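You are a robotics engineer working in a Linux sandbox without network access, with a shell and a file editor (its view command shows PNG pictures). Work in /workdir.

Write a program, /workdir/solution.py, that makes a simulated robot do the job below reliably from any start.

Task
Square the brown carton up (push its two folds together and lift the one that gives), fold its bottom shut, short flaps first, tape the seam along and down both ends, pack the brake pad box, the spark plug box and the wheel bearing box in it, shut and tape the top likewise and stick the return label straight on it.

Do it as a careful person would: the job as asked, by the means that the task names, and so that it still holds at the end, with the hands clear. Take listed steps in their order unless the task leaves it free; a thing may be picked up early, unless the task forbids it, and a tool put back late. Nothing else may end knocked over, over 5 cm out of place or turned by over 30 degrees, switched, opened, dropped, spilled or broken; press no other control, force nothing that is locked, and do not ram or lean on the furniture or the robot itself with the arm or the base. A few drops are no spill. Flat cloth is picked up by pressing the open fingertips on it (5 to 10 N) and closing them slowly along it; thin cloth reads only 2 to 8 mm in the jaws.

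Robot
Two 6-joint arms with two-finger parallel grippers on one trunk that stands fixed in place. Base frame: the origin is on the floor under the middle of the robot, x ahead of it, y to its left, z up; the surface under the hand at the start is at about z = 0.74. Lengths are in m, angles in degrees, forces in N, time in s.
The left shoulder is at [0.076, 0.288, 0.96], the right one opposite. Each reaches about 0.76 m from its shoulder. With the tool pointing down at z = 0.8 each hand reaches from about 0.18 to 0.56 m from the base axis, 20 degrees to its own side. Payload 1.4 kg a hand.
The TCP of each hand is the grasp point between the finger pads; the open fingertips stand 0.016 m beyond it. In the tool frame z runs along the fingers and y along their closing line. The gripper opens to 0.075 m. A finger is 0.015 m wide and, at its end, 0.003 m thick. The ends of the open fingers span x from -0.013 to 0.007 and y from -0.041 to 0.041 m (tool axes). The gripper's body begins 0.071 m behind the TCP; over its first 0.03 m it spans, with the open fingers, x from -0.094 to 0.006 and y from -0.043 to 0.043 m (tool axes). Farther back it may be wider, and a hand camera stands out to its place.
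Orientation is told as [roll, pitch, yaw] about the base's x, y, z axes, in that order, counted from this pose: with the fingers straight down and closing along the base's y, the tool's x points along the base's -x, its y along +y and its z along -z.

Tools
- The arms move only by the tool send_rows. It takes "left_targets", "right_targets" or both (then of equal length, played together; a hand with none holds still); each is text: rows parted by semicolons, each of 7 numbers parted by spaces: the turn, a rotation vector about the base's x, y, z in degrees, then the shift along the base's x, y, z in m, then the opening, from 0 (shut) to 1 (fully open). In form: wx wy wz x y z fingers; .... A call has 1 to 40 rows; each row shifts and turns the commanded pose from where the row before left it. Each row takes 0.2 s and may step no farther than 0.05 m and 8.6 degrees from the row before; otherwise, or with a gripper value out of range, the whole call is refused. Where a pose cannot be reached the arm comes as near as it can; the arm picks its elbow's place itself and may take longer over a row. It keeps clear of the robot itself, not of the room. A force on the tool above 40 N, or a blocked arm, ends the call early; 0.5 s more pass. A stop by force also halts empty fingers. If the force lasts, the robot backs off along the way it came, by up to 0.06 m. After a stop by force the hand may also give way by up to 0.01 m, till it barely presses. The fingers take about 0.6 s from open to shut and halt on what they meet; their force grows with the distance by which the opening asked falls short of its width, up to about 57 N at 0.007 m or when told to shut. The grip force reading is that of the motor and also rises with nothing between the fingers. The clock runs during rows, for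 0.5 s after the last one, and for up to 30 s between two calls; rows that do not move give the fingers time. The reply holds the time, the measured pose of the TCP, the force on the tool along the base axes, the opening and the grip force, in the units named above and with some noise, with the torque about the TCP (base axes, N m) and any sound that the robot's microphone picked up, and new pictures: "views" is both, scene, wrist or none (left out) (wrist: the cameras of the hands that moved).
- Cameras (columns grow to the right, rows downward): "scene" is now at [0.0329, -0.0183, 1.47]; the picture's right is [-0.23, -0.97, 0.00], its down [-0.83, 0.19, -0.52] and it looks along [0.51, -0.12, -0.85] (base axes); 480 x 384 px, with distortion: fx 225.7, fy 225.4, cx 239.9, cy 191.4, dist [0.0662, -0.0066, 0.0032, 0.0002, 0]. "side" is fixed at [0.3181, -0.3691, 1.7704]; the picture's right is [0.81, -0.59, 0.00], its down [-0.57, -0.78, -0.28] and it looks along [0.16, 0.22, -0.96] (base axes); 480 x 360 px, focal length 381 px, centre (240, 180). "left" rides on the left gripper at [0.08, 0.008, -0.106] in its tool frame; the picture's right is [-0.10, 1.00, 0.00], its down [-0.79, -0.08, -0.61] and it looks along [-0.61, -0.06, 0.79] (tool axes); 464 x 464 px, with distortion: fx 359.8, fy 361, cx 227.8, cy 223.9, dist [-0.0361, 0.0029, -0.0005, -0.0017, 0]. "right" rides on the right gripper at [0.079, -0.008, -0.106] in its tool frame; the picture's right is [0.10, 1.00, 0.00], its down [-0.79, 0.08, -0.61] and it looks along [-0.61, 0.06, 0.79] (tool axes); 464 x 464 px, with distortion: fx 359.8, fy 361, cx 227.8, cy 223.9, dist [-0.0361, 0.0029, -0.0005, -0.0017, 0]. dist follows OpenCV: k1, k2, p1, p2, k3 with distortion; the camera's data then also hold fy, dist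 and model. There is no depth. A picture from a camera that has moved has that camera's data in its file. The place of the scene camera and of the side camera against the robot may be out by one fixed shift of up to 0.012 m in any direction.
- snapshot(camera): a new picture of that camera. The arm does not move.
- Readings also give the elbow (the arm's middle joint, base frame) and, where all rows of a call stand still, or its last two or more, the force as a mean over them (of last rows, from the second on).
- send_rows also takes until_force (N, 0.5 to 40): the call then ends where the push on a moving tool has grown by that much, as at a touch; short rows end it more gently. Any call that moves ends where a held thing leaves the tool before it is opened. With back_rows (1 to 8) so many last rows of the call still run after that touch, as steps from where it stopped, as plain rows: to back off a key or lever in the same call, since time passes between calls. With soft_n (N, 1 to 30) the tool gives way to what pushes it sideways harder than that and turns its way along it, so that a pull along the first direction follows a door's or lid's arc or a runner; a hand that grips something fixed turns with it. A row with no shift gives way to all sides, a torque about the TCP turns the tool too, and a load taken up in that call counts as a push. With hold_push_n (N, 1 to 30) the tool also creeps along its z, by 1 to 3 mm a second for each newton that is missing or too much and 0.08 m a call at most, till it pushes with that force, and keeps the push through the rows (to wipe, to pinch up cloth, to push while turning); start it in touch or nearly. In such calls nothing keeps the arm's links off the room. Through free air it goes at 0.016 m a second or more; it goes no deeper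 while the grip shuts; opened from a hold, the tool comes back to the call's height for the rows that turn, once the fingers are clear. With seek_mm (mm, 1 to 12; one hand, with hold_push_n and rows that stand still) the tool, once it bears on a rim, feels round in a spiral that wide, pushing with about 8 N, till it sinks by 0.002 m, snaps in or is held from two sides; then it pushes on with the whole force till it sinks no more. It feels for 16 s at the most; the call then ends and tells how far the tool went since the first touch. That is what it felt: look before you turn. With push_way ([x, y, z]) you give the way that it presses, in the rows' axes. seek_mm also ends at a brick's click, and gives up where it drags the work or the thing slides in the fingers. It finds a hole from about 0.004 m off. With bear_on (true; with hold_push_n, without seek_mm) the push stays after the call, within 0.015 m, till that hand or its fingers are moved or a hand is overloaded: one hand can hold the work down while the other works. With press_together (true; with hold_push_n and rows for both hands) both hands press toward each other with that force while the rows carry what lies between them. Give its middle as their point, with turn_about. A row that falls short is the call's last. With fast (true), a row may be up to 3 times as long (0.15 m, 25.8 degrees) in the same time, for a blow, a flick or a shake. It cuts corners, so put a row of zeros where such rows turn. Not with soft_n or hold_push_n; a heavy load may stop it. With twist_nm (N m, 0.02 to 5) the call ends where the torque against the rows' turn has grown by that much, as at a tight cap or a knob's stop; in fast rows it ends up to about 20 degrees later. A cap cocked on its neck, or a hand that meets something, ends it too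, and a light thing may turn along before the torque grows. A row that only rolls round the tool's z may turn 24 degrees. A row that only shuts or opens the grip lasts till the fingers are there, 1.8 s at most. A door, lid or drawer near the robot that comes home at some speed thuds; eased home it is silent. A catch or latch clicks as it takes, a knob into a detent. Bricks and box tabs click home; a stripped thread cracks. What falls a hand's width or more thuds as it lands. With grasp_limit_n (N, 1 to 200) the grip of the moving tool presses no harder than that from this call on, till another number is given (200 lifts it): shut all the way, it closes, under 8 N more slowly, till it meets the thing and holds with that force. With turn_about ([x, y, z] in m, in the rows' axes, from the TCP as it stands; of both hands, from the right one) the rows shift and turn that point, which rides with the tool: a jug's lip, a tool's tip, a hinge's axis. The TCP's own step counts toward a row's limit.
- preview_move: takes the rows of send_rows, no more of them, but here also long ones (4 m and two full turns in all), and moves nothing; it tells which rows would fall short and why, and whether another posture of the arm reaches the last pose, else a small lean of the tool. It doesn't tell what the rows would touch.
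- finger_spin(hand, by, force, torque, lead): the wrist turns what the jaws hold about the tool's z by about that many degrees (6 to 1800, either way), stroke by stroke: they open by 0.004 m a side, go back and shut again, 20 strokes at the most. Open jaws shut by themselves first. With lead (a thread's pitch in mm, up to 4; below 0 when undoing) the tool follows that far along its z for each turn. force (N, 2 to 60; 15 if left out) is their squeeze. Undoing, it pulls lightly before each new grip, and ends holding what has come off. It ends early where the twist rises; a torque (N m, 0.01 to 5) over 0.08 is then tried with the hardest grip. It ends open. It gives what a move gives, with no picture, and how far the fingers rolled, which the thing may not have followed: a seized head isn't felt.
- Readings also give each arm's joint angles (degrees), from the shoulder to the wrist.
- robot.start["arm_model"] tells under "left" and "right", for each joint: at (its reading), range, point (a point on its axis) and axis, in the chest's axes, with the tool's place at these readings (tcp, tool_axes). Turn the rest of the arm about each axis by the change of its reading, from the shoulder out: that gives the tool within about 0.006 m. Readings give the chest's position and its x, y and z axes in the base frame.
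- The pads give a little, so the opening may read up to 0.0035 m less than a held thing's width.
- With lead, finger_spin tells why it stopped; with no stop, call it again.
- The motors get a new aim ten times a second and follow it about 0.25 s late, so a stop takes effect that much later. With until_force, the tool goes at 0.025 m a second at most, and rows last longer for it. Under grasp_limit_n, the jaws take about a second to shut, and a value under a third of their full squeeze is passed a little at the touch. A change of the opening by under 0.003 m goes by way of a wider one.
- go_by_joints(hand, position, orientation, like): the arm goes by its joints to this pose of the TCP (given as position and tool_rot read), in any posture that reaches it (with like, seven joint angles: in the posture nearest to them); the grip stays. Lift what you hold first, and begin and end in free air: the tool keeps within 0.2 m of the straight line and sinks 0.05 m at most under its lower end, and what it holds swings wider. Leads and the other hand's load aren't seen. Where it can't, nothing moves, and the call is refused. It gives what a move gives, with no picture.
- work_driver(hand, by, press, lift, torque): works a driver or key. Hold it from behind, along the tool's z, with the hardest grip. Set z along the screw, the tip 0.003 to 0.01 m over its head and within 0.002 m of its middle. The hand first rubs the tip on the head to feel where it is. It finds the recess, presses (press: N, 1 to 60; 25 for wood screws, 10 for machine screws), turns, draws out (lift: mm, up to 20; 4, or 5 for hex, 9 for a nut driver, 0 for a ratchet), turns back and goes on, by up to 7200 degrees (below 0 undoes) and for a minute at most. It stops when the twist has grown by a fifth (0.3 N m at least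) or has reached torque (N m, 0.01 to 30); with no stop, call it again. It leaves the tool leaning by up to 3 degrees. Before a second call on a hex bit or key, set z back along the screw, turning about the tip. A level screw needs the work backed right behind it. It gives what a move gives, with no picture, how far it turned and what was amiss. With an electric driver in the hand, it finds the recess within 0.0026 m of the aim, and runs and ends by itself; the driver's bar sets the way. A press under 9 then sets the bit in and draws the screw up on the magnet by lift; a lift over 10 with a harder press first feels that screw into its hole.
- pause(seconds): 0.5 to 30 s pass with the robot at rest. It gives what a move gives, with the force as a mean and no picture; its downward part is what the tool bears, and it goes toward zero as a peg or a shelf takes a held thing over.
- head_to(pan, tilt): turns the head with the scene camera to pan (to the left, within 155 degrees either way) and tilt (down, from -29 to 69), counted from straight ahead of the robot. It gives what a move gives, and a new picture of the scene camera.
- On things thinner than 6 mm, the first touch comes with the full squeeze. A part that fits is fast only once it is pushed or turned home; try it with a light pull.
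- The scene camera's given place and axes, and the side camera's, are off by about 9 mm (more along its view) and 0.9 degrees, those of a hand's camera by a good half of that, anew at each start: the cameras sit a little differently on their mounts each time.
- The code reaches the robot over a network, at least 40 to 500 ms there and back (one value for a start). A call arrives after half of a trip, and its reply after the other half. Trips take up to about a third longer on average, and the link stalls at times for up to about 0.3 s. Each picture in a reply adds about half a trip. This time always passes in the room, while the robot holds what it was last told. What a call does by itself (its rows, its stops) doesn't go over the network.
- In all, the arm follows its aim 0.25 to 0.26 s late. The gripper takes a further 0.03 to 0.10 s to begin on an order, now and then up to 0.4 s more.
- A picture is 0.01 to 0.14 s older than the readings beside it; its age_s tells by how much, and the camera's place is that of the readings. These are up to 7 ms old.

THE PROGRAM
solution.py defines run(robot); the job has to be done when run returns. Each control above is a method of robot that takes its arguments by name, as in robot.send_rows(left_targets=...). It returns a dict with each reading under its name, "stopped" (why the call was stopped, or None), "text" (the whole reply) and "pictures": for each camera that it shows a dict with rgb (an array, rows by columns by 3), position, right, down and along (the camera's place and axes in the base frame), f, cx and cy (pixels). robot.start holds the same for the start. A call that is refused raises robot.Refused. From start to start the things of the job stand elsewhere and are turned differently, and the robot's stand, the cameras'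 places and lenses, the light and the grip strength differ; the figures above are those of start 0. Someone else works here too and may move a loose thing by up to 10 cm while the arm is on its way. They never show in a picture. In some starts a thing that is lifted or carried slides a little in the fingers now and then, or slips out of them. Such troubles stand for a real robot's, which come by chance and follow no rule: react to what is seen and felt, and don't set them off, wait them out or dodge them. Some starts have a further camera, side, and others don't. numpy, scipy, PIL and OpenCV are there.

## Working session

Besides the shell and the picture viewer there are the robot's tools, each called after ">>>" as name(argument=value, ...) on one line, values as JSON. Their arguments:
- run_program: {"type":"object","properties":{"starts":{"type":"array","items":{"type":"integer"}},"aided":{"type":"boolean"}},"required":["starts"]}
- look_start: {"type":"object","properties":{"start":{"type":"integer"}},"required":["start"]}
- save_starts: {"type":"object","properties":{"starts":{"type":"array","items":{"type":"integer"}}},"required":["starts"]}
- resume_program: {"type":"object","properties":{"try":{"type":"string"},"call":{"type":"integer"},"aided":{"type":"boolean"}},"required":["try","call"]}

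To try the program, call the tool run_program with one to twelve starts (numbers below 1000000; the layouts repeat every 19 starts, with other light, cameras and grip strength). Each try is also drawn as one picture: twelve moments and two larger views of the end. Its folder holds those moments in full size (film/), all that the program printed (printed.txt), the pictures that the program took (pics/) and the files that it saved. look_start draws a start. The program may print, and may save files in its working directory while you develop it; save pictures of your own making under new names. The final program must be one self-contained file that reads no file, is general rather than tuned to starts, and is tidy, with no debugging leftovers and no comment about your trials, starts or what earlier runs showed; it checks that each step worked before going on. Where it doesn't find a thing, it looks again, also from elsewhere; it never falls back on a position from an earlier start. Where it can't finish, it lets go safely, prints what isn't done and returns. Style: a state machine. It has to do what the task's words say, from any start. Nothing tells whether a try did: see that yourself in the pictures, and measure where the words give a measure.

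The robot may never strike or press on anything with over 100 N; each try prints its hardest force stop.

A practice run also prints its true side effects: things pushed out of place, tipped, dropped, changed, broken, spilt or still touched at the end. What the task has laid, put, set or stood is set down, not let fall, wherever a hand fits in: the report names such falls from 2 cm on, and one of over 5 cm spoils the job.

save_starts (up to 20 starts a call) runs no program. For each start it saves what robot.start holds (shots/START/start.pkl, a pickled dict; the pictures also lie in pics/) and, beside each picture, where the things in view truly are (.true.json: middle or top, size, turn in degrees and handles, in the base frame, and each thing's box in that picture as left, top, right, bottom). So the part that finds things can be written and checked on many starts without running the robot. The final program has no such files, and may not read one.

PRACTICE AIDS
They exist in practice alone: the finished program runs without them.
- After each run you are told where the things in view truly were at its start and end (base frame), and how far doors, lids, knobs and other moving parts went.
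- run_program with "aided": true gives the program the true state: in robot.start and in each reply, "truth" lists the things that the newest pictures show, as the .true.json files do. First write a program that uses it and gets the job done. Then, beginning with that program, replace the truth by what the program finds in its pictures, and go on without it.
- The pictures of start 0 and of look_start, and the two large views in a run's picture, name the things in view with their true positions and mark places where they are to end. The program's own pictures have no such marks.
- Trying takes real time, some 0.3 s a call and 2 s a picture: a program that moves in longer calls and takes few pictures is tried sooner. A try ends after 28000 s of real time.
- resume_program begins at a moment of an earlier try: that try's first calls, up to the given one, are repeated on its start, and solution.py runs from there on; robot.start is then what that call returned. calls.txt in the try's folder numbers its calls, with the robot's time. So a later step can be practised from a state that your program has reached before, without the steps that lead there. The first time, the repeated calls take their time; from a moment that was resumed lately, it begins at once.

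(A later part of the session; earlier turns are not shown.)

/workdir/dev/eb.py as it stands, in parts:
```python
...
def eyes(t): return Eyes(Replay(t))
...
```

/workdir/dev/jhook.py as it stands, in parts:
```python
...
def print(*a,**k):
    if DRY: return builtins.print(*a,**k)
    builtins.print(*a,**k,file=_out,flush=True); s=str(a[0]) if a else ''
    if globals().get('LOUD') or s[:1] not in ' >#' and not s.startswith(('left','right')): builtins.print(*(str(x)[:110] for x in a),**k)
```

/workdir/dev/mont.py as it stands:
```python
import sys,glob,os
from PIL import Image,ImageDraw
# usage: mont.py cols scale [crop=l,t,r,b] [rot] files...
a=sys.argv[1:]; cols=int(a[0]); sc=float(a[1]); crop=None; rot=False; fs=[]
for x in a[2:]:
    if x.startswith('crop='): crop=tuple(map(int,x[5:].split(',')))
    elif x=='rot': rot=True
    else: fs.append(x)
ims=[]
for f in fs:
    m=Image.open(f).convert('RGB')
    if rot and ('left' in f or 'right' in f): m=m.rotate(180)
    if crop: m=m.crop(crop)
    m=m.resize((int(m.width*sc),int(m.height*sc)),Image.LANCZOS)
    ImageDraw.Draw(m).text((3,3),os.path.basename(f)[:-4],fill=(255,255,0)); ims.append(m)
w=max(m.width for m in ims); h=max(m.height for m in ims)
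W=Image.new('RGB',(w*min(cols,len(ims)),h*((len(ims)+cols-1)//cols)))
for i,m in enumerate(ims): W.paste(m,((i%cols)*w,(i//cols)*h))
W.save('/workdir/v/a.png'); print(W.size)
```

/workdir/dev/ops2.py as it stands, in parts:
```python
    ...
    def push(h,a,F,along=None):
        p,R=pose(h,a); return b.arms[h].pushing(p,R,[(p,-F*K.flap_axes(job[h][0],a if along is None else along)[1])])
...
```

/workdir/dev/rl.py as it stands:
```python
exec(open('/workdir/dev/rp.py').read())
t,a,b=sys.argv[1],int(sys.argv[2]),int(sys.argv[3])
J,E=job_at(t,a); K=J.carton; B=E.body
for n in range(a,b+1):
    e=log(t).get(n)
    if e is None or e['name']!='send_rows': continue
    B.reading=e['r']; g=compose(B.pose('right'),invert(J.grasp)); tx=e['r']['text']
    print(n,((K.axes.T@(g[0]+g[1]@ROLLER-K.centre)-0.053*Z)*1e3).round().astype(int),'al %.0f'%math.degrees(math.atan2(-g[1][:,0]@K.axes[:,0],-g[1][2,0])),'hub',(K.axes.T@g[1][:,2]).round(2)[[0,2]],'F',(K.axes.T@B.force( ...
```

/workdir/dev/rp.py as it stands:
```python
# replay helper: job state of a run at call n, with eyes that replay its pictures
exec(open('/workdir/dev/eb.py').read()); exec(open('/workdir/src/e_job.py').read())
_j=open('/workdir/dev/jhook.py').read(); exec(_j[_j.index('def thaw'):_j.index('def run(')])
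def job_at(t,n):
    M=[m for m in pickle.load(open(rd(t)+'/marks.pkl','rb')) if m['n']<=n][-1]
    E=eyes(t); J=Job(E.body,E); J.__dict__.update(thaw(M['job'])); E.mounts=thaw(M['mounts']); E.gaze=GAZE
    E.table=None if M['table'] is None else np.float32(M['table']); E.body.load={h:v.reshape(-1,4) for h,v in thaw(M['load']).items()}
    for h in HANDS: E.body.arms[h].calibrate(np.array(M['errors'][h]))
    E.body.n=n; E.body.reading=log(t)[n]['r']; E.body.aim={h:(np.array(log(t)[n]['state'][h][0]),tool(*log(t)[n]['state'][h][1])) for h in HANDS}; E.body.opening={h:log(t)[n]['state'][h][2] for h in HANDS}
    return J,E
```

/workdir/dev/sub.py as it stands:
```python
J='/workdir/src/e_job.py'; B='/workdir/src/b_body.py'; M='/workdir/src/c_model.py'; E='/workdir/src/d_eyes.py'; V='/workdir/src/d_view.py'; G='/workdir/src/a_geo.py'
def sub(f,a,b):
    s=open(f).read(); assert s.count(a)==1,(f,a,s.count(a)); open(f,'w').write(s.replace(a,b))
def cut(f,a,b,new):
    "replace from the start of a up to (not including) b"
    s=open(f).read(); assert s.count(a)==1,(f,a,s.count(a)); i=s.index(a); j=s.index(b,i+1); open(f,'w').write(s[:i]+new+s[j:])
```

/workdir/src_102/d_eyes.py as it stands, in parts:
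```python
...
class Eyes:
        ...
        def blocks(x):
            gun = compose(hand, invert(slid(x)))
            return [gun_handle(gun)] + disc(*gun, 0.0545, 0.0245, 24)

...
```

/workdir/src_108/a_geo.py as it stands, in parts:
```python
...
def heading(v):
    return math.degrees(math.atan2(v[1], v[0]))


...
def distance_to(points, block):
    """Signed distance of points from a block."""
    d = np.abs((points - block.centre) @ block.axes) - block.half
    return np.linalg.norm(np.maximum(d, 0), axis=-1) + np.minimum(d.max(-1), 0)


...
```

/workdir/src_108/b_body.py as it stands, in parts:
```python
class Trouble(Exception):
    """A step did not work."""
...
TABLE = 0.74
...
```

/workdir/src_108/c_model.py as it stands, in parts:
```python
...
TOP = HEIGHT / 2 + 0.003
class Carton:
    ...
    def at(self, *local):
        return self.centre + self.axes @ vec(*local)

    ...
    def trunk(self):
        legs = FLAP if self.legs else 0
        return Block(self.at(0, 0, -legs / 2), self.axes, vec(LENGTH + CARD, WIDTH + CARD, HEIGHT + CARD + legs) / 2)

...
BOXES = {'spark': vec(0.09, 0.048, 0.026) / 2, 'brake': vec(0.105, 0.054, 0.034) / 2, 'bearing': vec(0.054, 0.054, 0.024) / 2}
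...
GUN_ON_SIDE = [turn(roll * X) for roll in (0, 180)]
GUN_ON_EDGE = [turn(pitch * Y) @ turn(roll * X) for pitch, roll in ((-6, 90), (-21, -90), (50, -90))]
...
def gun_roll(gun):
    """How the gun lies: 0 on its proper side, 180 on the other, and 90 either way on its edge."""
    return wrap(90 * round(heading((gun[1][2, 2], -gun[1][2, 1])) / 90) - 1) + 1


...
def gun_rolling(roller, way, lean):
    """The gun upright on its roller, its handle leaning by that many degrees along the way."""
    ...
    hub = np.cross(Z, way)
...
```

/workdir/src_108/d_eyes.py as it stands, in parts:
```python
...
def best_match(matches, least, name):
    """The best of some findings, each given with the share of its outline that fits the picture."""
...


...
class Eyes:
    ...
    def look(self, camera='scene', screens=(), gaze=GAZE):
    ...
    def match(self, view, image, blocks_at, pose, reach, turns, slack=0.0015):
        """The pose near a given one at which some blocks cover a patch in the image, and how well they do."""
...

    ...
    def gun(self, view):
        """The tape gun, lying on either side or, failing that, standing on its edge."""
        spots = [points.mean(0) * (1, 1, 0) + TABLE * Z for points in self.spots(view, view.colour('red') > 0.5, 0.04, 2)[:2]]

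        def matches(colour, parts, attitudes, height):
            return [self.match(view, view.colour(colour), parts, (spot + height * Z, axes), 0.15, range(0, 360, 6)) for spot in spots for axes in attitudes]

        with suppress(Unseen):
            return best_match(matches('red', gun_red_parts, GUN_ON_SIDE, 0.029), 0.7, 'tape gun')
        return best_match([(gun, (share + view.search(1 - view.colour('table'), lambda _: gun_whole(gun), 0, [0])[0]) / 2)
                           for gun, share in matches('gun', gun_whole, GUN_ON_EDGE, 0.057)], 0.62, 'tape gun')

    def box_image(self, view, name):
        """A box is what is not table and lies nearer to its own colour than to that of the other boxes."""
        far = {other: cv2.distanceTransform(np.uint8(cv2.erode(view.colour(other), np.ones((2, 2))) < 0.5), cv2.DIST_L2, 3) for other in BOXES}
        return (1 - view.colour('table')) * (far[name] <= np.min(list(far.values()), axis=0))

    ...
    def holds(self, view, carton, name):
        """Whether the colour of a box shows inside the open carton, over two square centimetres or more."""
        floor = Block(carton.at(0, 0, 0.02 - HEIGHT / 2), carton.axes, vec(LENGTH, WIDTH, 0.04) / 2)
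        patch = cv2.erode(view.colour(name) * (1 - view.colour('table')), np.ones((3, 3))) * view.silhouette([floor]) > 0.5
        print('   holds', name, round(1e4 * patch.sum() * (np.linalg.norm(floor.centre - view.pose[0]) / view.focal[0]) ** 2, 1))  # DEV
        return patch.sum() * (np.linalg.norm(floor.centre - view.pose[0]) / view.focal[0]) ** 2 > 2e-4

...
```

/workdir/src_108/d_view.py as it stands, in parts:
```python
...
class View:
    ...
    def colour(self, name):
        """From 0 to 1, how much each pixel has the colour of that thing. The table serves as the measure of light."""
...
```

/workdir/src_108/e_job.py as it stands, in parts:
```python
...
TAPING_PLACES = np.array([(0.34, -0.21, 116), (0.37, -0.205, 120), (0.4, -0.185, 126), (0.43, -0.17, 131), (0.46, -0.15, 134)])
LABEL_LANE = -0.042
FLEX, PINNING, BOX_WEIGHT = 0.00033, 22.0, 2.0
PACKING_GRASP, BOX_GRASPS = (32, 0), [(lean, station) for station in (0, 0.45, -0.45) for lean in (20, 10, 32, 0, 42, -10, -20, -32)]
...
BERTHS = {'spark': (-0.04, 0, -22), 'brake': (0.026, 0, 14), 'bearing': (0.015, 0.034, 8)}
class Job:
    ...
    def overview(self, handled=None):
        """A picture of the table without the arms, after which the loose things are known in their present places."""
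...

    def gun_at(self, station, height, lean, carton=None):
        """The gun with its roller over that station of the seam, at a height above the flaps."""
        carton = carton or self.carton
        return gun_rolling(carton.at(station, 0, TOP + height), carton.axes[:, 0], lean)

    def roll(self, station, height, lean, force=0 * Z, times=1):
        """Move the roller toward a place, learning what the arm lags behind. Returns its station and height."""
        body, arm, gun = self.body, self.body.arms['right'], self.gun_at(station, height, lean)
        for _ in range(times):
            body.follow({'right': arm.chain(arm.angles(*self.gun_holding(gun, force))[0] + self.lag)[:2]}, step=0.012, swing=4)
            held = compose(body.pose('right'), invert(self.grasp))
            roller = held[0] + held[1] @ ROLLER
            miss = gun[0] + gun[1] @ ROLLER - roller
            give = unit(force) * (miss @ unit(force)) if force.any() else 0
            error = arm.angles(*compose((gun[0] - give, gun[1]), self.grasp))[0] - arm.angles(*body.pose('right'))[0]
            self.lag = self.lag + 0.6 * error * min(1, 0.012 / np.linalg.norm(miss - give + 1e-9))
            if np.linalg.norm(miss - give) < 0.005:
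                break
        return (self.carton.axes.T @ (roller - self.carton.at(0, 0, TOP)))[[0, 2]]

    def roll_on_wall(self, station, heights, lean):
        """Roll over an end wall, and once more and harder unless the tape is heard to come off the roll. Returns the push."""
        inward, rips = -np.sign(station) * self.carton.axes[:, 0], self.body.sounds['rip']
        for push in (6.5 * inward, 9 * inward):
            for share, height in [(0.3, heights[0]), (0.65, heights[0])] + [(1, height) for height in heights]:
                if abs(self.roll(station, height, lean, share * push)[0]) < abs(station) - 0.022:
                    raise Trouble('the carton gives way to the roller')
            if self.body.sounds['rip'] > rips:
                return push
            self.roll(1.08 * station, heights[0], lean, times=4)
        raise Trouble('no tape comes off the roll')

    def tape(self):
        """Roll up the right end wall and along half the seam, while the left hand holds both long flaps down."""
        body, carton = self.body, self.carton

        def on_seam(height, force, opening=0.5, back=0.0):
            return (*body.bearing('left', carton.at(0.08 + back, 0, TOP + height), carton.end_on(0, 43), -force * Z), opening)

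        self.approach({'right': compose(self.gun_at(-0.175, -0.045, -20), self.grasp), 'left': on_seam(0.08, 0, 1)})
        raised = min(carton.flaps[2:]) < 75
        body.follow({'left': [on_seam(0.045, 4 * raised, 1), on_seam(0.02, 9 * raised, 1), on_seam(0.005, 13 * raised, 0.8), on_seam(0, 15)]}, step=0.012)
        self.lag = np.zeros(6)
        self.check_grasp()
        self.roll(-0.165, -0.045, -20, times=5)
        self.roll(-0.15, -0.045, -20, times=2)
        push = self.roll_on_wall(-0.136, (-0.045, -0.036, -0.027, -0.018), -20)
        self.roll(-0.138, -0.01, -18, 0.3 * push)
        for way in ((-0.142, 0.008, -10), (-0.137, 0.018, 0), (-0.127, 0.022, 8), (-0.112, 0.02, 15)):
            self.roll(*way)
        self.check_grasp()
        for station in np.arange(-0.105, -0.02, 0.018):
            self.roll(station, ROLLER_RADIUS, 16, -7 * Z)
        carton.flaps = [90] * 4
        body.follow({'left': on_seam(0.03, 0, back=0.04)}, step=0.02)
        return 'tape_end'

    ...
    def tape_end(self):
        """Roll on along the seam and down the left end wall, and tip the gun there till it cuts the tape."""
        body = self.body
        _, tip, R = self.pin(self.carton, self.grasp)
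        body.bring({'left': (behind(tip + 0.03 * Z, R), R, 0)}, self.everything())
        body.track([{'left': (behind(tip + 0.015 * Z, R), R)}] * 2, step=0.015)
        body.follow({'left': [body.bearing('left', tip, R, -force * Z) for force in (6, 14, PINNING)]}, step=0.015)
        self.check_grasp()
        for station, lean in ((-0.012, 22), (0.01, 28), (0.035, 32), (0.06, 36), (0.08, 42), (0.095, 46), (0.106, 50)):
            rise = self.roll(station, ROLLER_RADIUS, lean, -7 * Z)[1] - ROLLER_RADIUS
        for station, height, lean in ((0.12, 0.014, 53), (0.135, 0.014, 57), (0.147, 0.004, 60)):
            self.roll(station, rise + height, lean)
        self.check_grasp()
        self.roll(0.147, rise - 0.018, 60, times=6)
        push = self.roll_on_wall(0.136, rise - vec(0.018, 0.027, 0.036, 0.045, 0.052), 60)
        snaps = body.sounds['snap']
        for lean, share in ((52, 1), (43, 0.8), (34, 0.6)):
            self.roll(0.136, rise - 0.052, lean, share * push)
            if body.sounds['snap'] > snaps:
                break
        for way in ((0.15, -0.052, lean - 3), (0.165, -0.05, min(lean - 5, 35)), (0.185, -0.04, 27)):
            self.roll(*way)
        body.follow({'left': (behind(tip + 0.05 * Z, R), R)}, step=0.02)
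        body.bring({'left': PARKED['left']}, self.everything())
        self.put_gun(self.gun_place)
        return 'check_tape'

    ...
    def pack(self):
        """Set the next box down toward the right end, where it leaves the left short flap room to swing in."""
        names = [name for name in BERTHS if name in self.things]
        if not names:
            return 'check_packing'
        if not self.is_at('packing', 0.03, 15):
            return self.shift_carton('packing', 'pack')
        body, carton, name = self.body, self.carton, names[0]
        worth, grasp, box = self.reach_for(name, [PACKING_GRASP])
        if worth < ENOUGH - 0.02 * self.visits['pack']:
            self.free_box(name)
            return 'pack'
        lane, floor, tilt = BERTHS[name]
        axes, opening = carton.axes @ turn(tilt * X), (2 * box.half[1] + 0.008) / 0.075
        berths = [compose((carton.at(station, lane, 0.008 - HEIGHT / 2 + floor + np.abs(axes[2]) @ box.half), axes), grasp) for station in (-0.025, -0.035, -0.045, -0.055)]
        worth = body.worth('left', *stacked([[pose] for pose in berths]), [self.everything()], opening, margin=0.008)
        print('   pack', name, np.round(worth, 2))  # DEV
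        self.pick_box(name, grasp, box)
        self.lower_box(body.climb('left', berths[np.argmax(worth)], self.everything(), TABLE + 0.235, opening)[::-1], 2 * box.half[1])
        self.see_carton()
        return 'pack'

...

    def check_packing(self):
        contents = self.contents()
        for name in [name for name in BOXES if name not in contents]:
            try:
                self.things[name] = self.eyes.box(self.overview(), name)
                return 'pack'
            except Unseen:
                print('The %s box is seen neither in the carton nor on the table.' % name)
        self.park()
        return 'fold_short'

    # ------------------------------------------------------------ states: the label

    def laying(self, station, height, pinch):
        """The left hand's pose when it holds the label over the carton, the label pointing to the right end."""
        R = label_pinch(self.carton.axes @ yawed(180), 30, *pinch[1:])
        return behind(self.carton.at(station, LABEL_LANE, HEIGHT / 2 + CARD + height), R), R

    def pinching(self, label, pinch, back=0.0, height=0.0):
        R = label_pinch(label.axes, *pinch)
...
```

View /workdir/v/a.png

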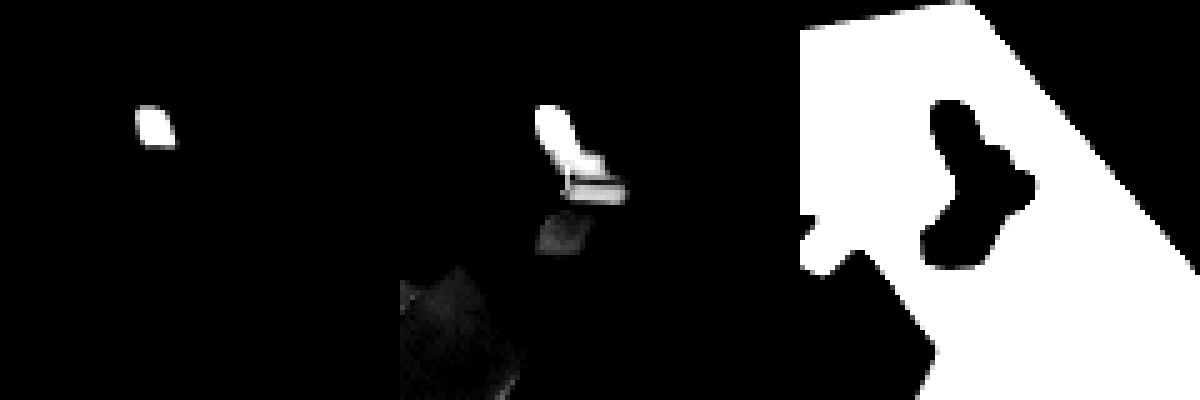

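```bash
cd /workdir; python3 dev/rl.py 108_start85 332 350 | cut -c1-100; echo; python3 dev/rl.py 108_start85 286 300 | cut -c1-100; echo; python3 dev/rl.py 108_start85 647 660 | cut -c1-100; sed -n 26,28p runs/108_start85/dev.txt | cut -c1-200; sed -n 50,53p runs/108_start85/dev.txt | cut -c1-200; python3 dev/mont.py 3 1.0 $(ls runs/108_start85/c18*_right.png | head -1) $(ls runs/108_start85/c33*_right.png | head -1) $(ls runs/108_start85/c21*_right.png | head -1) $(ls runs/108_start85/c18*_scene.png | head -1) $(ls runs/108_start85/c33*_scene.png | head -1) $(ls runs/108_start85/c21*_scene.png | head -1)
```

```text
333 [-170   11  -54] al -23 hub [0.02 0.05] F [-3 -2 -4] L [94  2 -4] [ 4  1 18] 
335 [-159    8  -60] al -23 hub [0.02 0.04] F [-4 -2 -3] L [94  1 -4] [ 4  0 17] 
336 [-163   -1  -53] al -22 hub [0.02 0.01] F [-3 -1 -4] L [94  1 -4] [ 5  0 17] 
337 [-163   -3  -51] al -21 hub [ 0.01 -0.  ] F [-3 -2 -4] L [94  1 -4] [ 4  1 16] 
338 [-165   -6  -42] al -20 hub [ 0.01 -0.02] F [-5 -1 -3] L [94  1 -4] [ 4  0 16] 
339 [-145   -9  -42] al -20 hub [-0.   -0.03] F [-4 -2 -3] L [94  1 -4] [ 5  0 16] 
340 [-147  -10  -43] al -20 hub [-0.   -0.03] F [-3 -2 -3] L [94  1 -4] [ 4  1 17] 
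341 [-140   -8  -44] al -19 hub [-0.   -0.04] F [-6 -1 -3] L [94  1 -4] [ 5  1 17] 
342 [-138   -8  -44] al -19 hub [ 0.   -0.03] F [-5  0 -4] L [94  1 -4] [ 6  0 17] 
343 [-135   -8  -44] al -20 hub [-0.   -0.03] F [-5  0 -5] L [94  1 -4] [ 5  0 17] 
344 [-135   -7  -40] al -20 hub [ 0.01 -0.02] F [-6  1 -7] L [94  1 -4] [ 6  1 18]  rip
345 [-135   -7  -26] al -20 hub [ 0.01 -0.02] F [-5  1 -6] L [94  1 -4] [ 5  0 18] 
346 [-135   -7  -16] al -20 hub [ 0.01 -0.02] F [-4  1 -6] L [94  1 -4] [ 5  0 17]  rip
347 [-138   -8  -13] al -19 hub [ 0.02 -0.01] F [-3 -1 -6] L [94  2 -4] [ 3  1 15] 
348 [-137  -13   23] al -11 hub [-0.   -0.04] F [-3 -1 -3] L [94  2 -4] [ 4  0 16] 
349 [-123   -5   23] al -2 hub [-0.   -0.02] F [-3 -1 -3] L [94  2 -4] [ 5  1 17] 
350 [-116   -6   25] al 7 hub [-0.01 -0.03] F [-1 -1 -2] L [94  2 -4] [ 4  0 17] 

286 [-164   -1  -55] al -22 hub [0.03 0.01] F [-3 -2 -3] L [95  1 -4] [ 4  0 17] 
287 [-166   -6  -47] al -20 hub [ 0.02 -0.01] F [-4 -2 -3] L [95  1 -4] [ 5  1 16] 
288 [-146   -7  -42] al -20 hub [ 0.   -0.03] F [-4 -2 -3] L [95  1 -4] [ 4 -1 16] 
289 [-140   -9  -44] al -19 hub [-0.   -0.04] F [-5  0 -3] L [95  1 -4] [ 5  0 17] 
290 [-138   -9  -44] al -19 hub [-0.   -0.04] F [-5  0 -3] L [95  1 -4] [ 4  0 17] 
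291 [-135   -9  -43] al -20 hub [-0.   -0.03] F [-5  0 -6] L [95  1 -4] [ 5  0 16] 
292 [-135   -8  -36] al -20 hub [ 0.   -0.03] F [-5 -1 -6] L [95  1 -4] [ 5  0 18] 
293 [-135   -7  -31] al -20 hub [ 0.01 -0.02] F [-5  0 -5] L [95  1 -4] [ 4  1 17] 
294 [-135   -8  -18] al -20 hub [ 0.01 -0.02] F [-5  0 -7] L [95  1 -4] [ 4  0 17] 
295 [-143   -9  -22] al -19 hub [ 0.03 -0.03] F [ 0  0 -2] L [95  1 -4] [ 4  0 16] 
296 [-146  -10  -24] al -19 hub [ 0.03 -0.03] F [ 1  0 -2] L [95  1 -4] [ 5  0 17] 
297 [-145  -10  -33] al -19 hub [ 0.02 -0.02] F [-1 -1 -4] L [95  1 -4] [ 5  0 17] 
298 [-145  -10  -39] al -19 hub [ 0.01 -0.03] F [ 0  0 -3] L [95  1 -4] [ 4  0 16] 
299 [-139  -10  -53] al -20 hub [-0.   -0.03] F [-5 -1 -3] L [95  1 -4] [ 4  0 17] 
300 [-137  -10  -53] al -20 hub [-0.   -0.03] F [-7 -1 -4] L [95  1 -4] [ 4  0 18] 

647 [-163    2  -54] al -22 hub [0.03 0.01] F [-3 -1 -4] L [89  2 -2] [ 5 -1 17] 
648 [-163   -3  -47] al -21 hub [ 0.02 -0.01] F [-4  0 -4] L [89  2 -2] [ 4  0 16] 
649 [-162   -7  -46] al -21 hub [ 0.02 -0.03] F [-4 -2 -5] L [89  2 -2] [ 4  0 15] 
650 [-145   -9  -41] al -21 hub [ 0.   -0.04] F [-3 -1 -4] L [89  2 -2] [ 4 -1 16] 
651 [-136   -8  -39] al -20 hub [-0.   -0.04] F [-6 -1 -3] L [89  2 -2] [ 5  0 16] 
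652 [-134   -9  -43] al -20 hub [-0.   -0.04] F [-7 -1 -4] L [89  2 -2] [ 4  0 17] 
653 [-132   -9  -43] al -20 hub [-0.   -0.04] F [-7 -1 -5] L [89  2 -2] [ 6  0 17] 
654 [-131   -8  -42] al -20 hub [ 0.01 -0.03] F [-6 -1 -5] L [89  2 -2] [ 5  0 17] 
655 [-131   -6  -31] al -20 hub [ 0.01 -0.02] F [-7  0 -6] L [89  2 -2] [ 5  0 17] 
656 [-131   -7  -19] al -20 hub [ 0.02 -0.02] F [-6  1 -6] L [89  2 -2] [ 4  0 16] 
657 [-139   -9  -19] al -19 hub [ 0.03 -0.03] F [ 1  1 -4] L [89  2 -2] [ 4 -1 16] 
658 [-141   -9  -28] al -20 hub [ 0.03 -0.03] F [ 2  2 -4] L [89  2 -2] [ 4  1 16] 
659 [-140   -8  -37] al -21 hub [ 0.02 -0.03] F [ 2  0 -4] L [89  2 -2] [ 5  0 16] 
660 [-144  -10  -38] al -20 hub [ 0.02 -0.03] F [ 4  1 -5] L [89  2 -2] [ 4  0 16] 
## 178 tape
   in hand [-0.0011 -0.001  -0.0036  1.9248  0.3776] 0.68
Trouble in tape: no tape comes off the roll ['step:2362', 'tape:2063', 'roll_on_wall:2047'].
## 329 tape
   in hand [-0.0002 -0.001  -0.0031  1.3092  0.1113] 0.64
>344 rip >346 rip    in hand [-0.0006 -0.0028  0.0006  0.6359 -0.8494] 0.66
>353 rip >354 rip >355 rip >357 rip ## 358 tape_end
(1440, 928)
```

View /workdir/v/a.png

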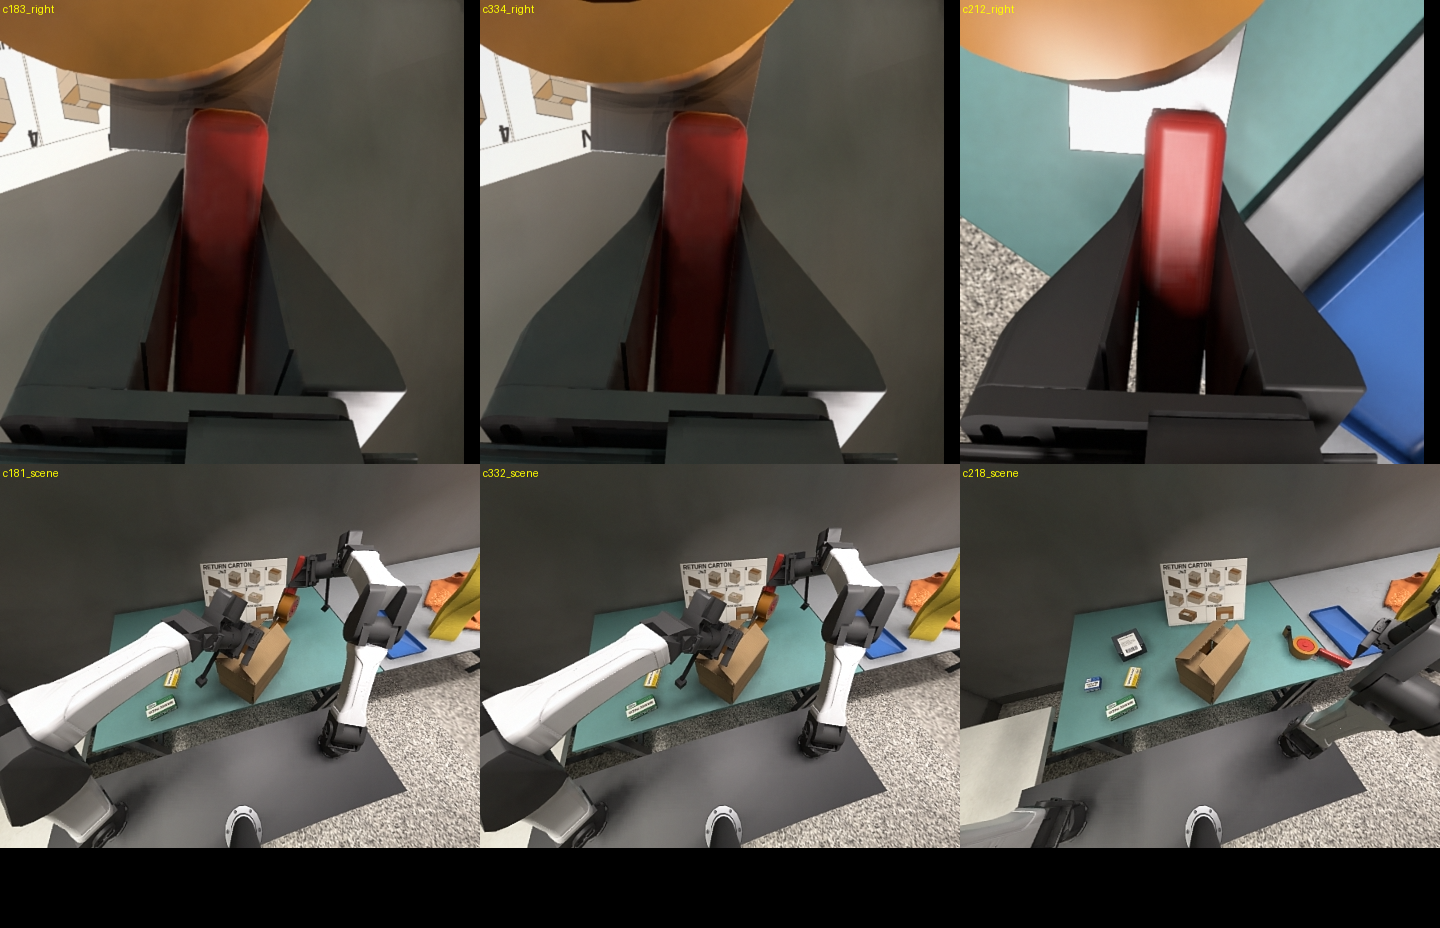

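```bash
cd /workdir; cat > /tmp/e1.py <<'EOF'
exec(open('/workdir/dev/sub.py').read())
# packing check
sub(E,'''inside the open carton, over two square centimetres or more."""''','''inside the open carton."""''')
sub(E,'''view.focal[0]) ** 2 > 2e-4''','''view.focal[0]) ** 2 > 3e-5''')
cut(J,'''    def check_packing(self):''','''    # ------------------------------------------------------------ states: the label''','''    def is_packed(self, box):
        return self.face == 'top' and distance_to(box.centre, self.carton.trunk()) < 0.005

    def check_packing(self):
        """A box that does not show in the carton, where the others may hide it, must at least not lie on the table."""
        contents = self.contents()
        view = self.overview()
        for name in [name for name in BOXES if name not in contents]:
            with suppress(Unseen):
                box = self.eyes.box(view, name)
                if not self.is_packed(box):
                    self.things[name] = box
                    return 'pack'
        return 'fold_short'

''')
sub(J,'''        names = [name for name in BERTHS if name in self.things]
        if not names:''','''        self.things = {name: block for name, block in self.things.items() if name not in BOXES or not self.is_packed(block)}
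        names = [name for name in BERTHS if name in self.things]
        if not names:''')
# wall tries
sub(J,'''    def gun_at(self, station, height, lean, carton=None):
        """The gun with its roller over that station of the seam, at a height above the flaps."""
        carton = carton or self.carton
        return gun_rolling(carton.at(station, 0, TOP + height), carton.axes[:, 0], lean)

    def roll(self, station, height, lean, force=0 * Z, times=1):''','''    def gun_at(self, station, height, lean, carton=None, lane=0):
        """The gun with its roller over that station of the seam, at a height above the flaps."""
        carton = carton or self.carton
        return gun_rolling(carton.at(station, lane, TOP + height), carton.axes[:, 0], lean)

    def roll(self, station, height, lean, force=0 * Z, times=1, lane=0):''')
sub(J,'''self.body.arms['right'], self.gun_at(station, height, lean)''','''self.body.arms['right'], self.gun_at(station, height, lean, lane=lane)''')
cut(J,'''    def roll_on_wall(self''','''    def tape(self):''','''    def roll_on_wall(self, station, heights, lean, tries):
        """Roll over an end wall with one force, lane and tilt after another till the tape is heard. Returns the push."""
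        inward, rips = -np.sign(station) * self.carton.axes[:, 0], self.body.sounds['rip']
        for number, (force, lane, tilt) in enumerate(tries):
            if number:
                self.roll(1.12 * station, heights[0], lean + tilt, times=5, lane=lane)
            for share, height in [(0.3, heights[0]), (0.65, heights[0])] + [(1, height) for height in heights]:
                if abs(self.roll(station, height, lean + tilt, share * force * inward, lane=lane)[0]) < abs(station) - 0.022:
                    raise Trouble('the carton gives way to the roller')
            if self.body.sounds['rip'] > rips:
                print('   wall', number)  # DEV
                return force * inward
        raise Trouble('no tape comes off the roll')

''')
sub(J,'''(-0.045, -0.036, -0.027, -0.018), -20)''','''(-0.045, -0.036, -0.027, -0.018), -20, WALL_TRIES)''')
sub(J,'''0.045, 0.052), 60)''','''0.045, 0.052), 60, ((6.5, 0, 0), (9, 0, 0)))''')
sub(J,'''LABEL_LANE = -0.042
''','''WALL_TRIES = (6.5, 0, 0), (8, 0.009, 0), (8, 0, -7), (8, -0.009, 0), (9, 0.014, -4), (9, 0, 7)
LABEL_LANE = -0.042
''')
# gun on edge
sub(E,'''        def matches(colour, parts, attitudes, height):
            return [self.match(view, view.colour(colour), parts,''','''        def matches(image, parts, attitudes, height):
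            return [self.match(view, image, parts,''')
cut(E,'''            return best_match(matches('red', gun_red_parts''','''    def box_image(''','''            return best_match(matches(view.colour('red'), gun_red_parts, GUN_ON_SIDE, 0.029), 0.7, 'tape gun')
        image = np.maximum(view.colour('gun'), 0.85 * (1 - view.colour('table')))
        return best_match(matches(image, gun_whole, GUN_ON_EDGE, 0.057), 0.55, 'tape gun')

''')
EOF
python3 /tmp/e1.py; cat > /tmp/t1.py <<'EOF'
exec(open('/workdir/dev/rp.py').read())
def test(t,m,ns):
  J,E=job_at(t,m)
  for n in ns:
    v=look(E,n,'scene')
    v.screens=J.carton.blocks() if J.carton else []
    spots = [points.mean(0) * (1, 1, 0) + TABLE * Z for points in E.spots(v, v.colour('red') > 0.5, 0.04, 2)[:2]]
    print(t,n,[s.round(3) for s in spots])
    image = np.maximum(v.colour('gun'), 0.85 * (1 - v.colour('table')))
    for spot in spots:
        for axes in GUN_ON_EDGE:
            g,s=E.match(v, image, gun_whole, (spot + 0.057 * Z, axes), 0.15, range(0, 360, 6)); print('  edge',g[0].round(3),round(heading(g[1][:,0])),round(s,2),gun_roll(g))
test('108_start84',207,(223,227,229))
EOF
python3 /tmp/t1.py; grep -n "    def match" -A22 src/d_eyes.py; grep -ln "edge" /tmp/*.py dev/*.py | head; PY="MAXREC=1;ROLLS=1" dev/j.sh 108_start85 178 "tape_end"
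```

```text
108_start84 223 [array([ 0.751, -0.566,  0.74 ])]
  edge [ 0.645 -0.516  0.797] 155 0.52 -90.0
  edge [ 0.641 -0.513  0.797] 155 0.69 90.0
  edge [ 0.628 -0.519  0.797] -49 0.66 90.0
108_start84 227 [array([ 0.75 , -0.566,  0.74 ])]
  edge [ 0.655 -0.526  0.797] 153 0.48 -90.0
  edge [ 0.645 -0.518  0.797] 155 0.75 90.0
  edge [ 0.636 -0.523  0.797] -43 0.68 90.0
108_start84 229 [array([ 0.749, -0.567,  0.74 ])]
  edge [ 0.629 -0.529  0.797] 160 0.31 -90.0
  edge [ 0.636 -0.511  0.797] 155 0.73 90.0
  edge [ 0.632 -0.515  0.797] -63 0.44 90.0
167:    def match(self, view, image, blocks_at, pose, reach, turns, slack=0.0015):
168-        """The pose near a given one at which some blocks cover a patch in the image, and how well they do."""
169-        worth, x = view.search(image, lambda x: blocks_at(nudged(pose, x)), reach, turns)
170-        pose, scale = nudged(pose, x), view.focal[0] / np.linalg.norm(pose[0] - view.pose[0])
171-        x, share = fit(view, image, lambda x: blocks_at(nudged(pose, x)), (0.01, 0.01, 8),
172-                       [max(2, scale * k) for k in (0.012, 0.006, 0.003)], max(0.8, slack * scale))
173-        return nudged(pose, x), share
174-
175-    def stand(self, view):
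176-        white = view.colour('white')
177-        image = np.minimum(cv2.morphologyEx(white, cv2.MORPH_CLOSE, np.ones((21, 21))), np.maximum(white, 1 - view.colour('table')))
178-        for points in self.spots(view, white > 0.5, 0.13, 3):
179-            if len(points) > 400:
180-                pose, share = self.match(view, image, lambda pose: [sheet_on(standing(STAND, pose))], (points.mean(0), np.eye(3)), 0.12, range(-20, 21, 5), 0.006)
181-                if share > 0.4:
182-                    return sheet_on(standing(STAND, pose), 0.12)
183-        raise Unseen('the leaflet is not seen')
184-
185-    def feeder(self, view):
186-        """The feeder is the dark thing on the table; the label on it tells its pose."""
187-        image, found = cv2.morphologyEx(view.colour('white'), cv2.MORPH_CLOSE, np.ones((3, 3))), []
188-        for points in self.spots(view, cv2.dilate(view.colour('dark'), np.ones((3, 3))) > 0.5, 0.06, 3):
189-            if len(points) > 60 and self.within_table(points.mean(0))[0] > 0.03:
--
197:        def matches(image, parts, attitudes, height):
198-            return [self.match(view, image, parts, (spot + height * Z, axes), 0.15, range(0, 360, 6)) for spot in spots for axes in attitudes]
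199-
200-        with suppress(Unseen):
201-            return best_match(matches(view.colour('red'), gun_red_parts, GUN_ON_SIDE, 0.029), 0.7, 'tape gun')
202-        image = np.maximum(view.colour('gun'), 0.85 * (1 - view.colour('table')))
203-        return best_match(matches(image, gun_whole, GUN_ON_EDGE, 0.057), 0.55, 'tape gun')
204-
205-    def box_image(self, view, name):
206-        """A box is what is not table and lies nearer to its own colour than to that of the other boxes."""
207-        far = {other: cv2.distanceTransform(np.uint8(cv2.erode(view.colour(other), np.ones((2, 2))) < 0.5), cv2.DIST_L2, 3) for other in BOXES}
208-        return (1 - view.colour('table')) * (far[name] <= np.min(list(far.values()), axis=0))
209-
210-    def box(self, view, name):
211-        image = self.box_image(view, name)
212-        found = [self.match(view, image, lambda pose: [standing(BOXES[name], pose)], (points.mean(0), np.eye(3)), 0.035, range(-90, 90, 9), 0.003)
213-                 for points in self.spots(view, view.colour(name) > 0.5, 0.015)[:3]]
214-        return standing(BOXES[name], best_match(found, 0.4, name + ' box'))
215-
216-    def flat_blank(self, view):
217-        """The flat carton, wherever it lies. The slots between its flaps tell left from right."""
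218-        image = view.colour('card') * ramp(view.colour('warm'), 0.3, 0.2)
219-        for points in self.spots(view, image > 0.9, 0, 3)[:1]:
/tmp/e1.py
/tmp/t1.py
/tmp/x1.py
dev/cal1.py
dev/ops2.py
```

>>> resume_program(try="108_start85", call=178, aided=true)

```text
start 85: the program ran to its end; ended at 478 s after 39 calls; force stops 0; side effects: rt gun is still touched; picture: runs/109_start85/film.png
truly, at the start (base frame, m): brown carton middle [0.381, -0.05, 0.742], turned -73.0 degrees; brake pad box middle [0.359, 0.217, 0.757], turned 103.0 degrees; brown carton inside top [0.339, -0.063, 0.828], turned -73.0 degrees; spark plug box middle [0.482, 0.168, 0.753], turned -20.0 degrees; wheel bearing box middle [0.496, 0.33, 0.752], turned 87.0 degrees; return label middle [0.624, 0.158, 0.815], turned -75.0 degrees; brown carton left bottom flap middle [0.285, -0.042, 0.749], turned to 0.0 degrees (shut 90.0, open 0.0); brown carton front bottom flap middle [0.291, -0.077, 0.742], turned to 0.0 degrees (shut 90.0, open 0.0); brown carton left wall middle [0.371, -0.016, 0.749], turned to 2.0 degrees (shut 90.0, open 0.0); brown carton back bottom flap middle [0.341, -0.24, 0.752], turned to 0.0 degrees (shut 90.0, open 0.0); brown carton left top flap middle [0.457, 0.01, 0.749], turned to 0.0 degrees (shut 90.0, open 0.0); brown carton back wall middle [0.431, -0.212, 0.752], turned to 178.0 degrees (shut 90.0, open 0.0); brown carton front top flap middle [0.471, -0.022, 0.742], turned to 0.0 degrees (shut 90.0, open 0.0); label feeder middle [0.649, 0.165, 0.777], turned -75.0 degrees; brown carton back top flap middle [0.52, -0.185, 0.752], turned to 0.0 degrees (shut 90.0, open 0.0)
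truly, at the end (base frame, m): brown carton middle [0.348, -0.226, 0.876], turned -53.0 degrees; brake pad box middle [0.359, 0.217, 0.757], turned 103.0 degrees; brown carton inside top [0.418, -0.174, 0.921], turned -53.0 degrees; spark plug box middle [0.482, 0.168, 0.753], turned -20.0 degrees; wheel bearing box middle [0.496, 0.33, 0.752], turned 87.0 degrees; return label middle [0.624, 0.158, 0.815], turned -75.0 degrees; brown carton left bottom flap middle [0.37, -0.108, 0.92], turned to 93.8 degrees (shut 90.0, open 0.0); red tape gun middle [0.443, -0.197, 1.091], turned -39.0 degrees; brown carton left wall middle [0.343, -0.074, 0.876], turned to 91.3 degrees (shut 90.0, open 0.0); brown carton front bottom flap middle [0.383, -0.2, 0.927], turned to 90.4 degrees (shut 90.0, open 0.0); brown carton back bottom flap middle [0.45, -0.144, 0.927], turned to 90.4 degrees (shut 90.0, open 0.0); brown carton left top flap middle [0.343, -0.074, 0.787], turned to 0.0 degrees (shut 90.0, open 0.0); brown carton back wall middle [0.485, -0.118, 0.876], turned to 88.7 degrees (shut 90.0, open 0.0); brown carton front top flap middle [0.348, -0.226, 0.783], turned to -0.6 degrees (shut 90.0, open 0.0); brown carton back top flap middle [0.484, -0.119, 0.783], turned to 2.0 degrees (shut 90.0, open 0.0); label feeder middle [0.649, 0.165, 0.777], turned -75.0 degrees
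truly, parts that move: brown carton left bottom flap turns from 90 (shut) to 0 (open) degrees: 0 at the start, 0 to 172 on the way, 93.8 at the end; brown carton front bottom flap turns from 90 (shut) to 0 (open) degrees: 0 at the start, -1.5 to 90.5 on the way, 90.4 at the end; brown carton left wall turns from 90 (shut) to 0 (open) degrees: 2 at the start, 2 to 135 on the way, 91.3 at the end; brown carton back bottom flap turns from 90 (shut) to 0 (open) degrees: 0 at the start, -13 to 90.4 on the way, 90.4 at the end; brown carton left top flap turns from 90 (shut) to 0 (open) degrees: 0 at the start, 0 to 0 on the way, 0 at the end; brown carton back wall turns from 90 (shut) to 0 (open) degrees: 178 at the start, 45 to 178 on the way, 88.7 at the end; brown carton front top flap turns from 90 (shut) to 0 (open) degrees: 0 at the start, -1.5 to 9 on the way, -0.6 at the end; brown carton back top flap turns from 90 (shut) to 0 (open) degrees: 0 at the start, -0.1 to 2.6 on the way, 2 at the end
187 -163 1 -47 a-21 F -3 -3 L 3 -1 16
189 -149 0 -43 a-20 F -3 -3 L 3 0 16
190 -138 -2 -45 a-19 F -5 -4 L 4 -1 17
191 -136 -2 -46 a-20 F -5 -4 L 5 0 16
192 -133 -1 -46 a-20 F -6 -5 L 5 0 17
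193 -133 0 -40 a-20 F -5 -6 L 4 0 17
194 -133 1 -31 a-20 F -5 -6 L 3 0 17
195 -133 0 -22 a-20 F -7 -6 L 4 0 17
199 -153 8 -42 a-20 F 1 -3 L 4 0 16
200 -136 12 -63 a-22 F -5 -4 L 4 0 16
201 -135 10 -55 a-21 F -7 -3 L 5 0 17
202 -132 10 -48 a-21 F -10 -4 L 3 0 16
203 -131 11 -45 a-21 F -7 -6 L 4 0 18
204 -131 9 -31 a-20 F -7 -5 L 3 0 17
205 -131 9 -18 a-20 F -6 -6 L 4 0 16
206 -136 -1 -9 a-18 F -3 -6 L 3 0 16
207 -135 -4 25 a-11 F -2 -3 L 4 0 16
208 -126 1 27 a-1 F -2 -2 L 3 0 16
209 -118 1 26 a7 F -1 -2 L 3 -1 15
210 -107 2 22 a14 F -2 -2 L 3 0 16
212 -110 3 8 a17 F -1 5 L 3 -1 14
213 -99 1 8 a18 F -1 3 L 5 0 16
214 -74 -3 8 a17 F -2 3 L 4 -1 16
215 -50 -2 9 a16 F -2 2 L 5 1 16
216 -33 -1 9 a16 F -1 2 L 3 0 16
```

```bash
cd /workdir; cat runs/109_start85/dev.txt | cut -c1-160 | grep -v "^[0-9]"; grep -n "wall\|rip" runs/109_start85/dev.txt | head; diff -rq src src_108; sed -n 226p src/c_model.py
```

```text
## 178 tape
   in hand [-0.0009 -0.001  -0.0034  1.8398  0.3827] 0.66
>202 rip 202 -132 10 -48 a-21 F -10 -4 L 3 0 16
>204 rip 204 -131 9 -31 a-20 F -7 -5 L 3 0 17
>205 rip 205 -131 9 -18 a-20 F -6 -6 L 4 0 16
   wall 1
   in hand [-0.0013 -0.0019 -0.0011  0.6298 -0.9979] 0.6
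>212 rip 212 -110 3 8 a17 F -1 5 L 3 -1 14
>213 rip 213 -99 1 8 a18 F -1 3 L 5 0 16
>216 snap, rip 216 -33 -1 9 a16 F -1 2 L 3 0 16
## 217 tape_end
14:>202 rip 202 -132 10 -48 a-21 F -10 -4 L 3 0 16
16:>204 rip 204 -131 9 -31 a-20 F -7 -5 L 3 0 17
17:>205 rip 205 -131 9 -18 a-20 F -6 -6 L 4 0 16
18:   wall 1
25:>212 rip 212 -110 3 8 a17 F -1 5 L 3 -1 14
26:>213 rip 213 -99 1 8 a18 F -1 3 L 5 0 16
29:>216 snap, rip 216 -33 -1 9 a16 F -1 2 L 3 0 16
Files src/d_eyes.py and src_108/d_eyes.py differ
Files src/e_job.py and src_108/e_job.py differ
    return wrap(90 * round(heading((gun[1][2, 2], -gun[1][2, 1])) / 90) - 1) + 1
```

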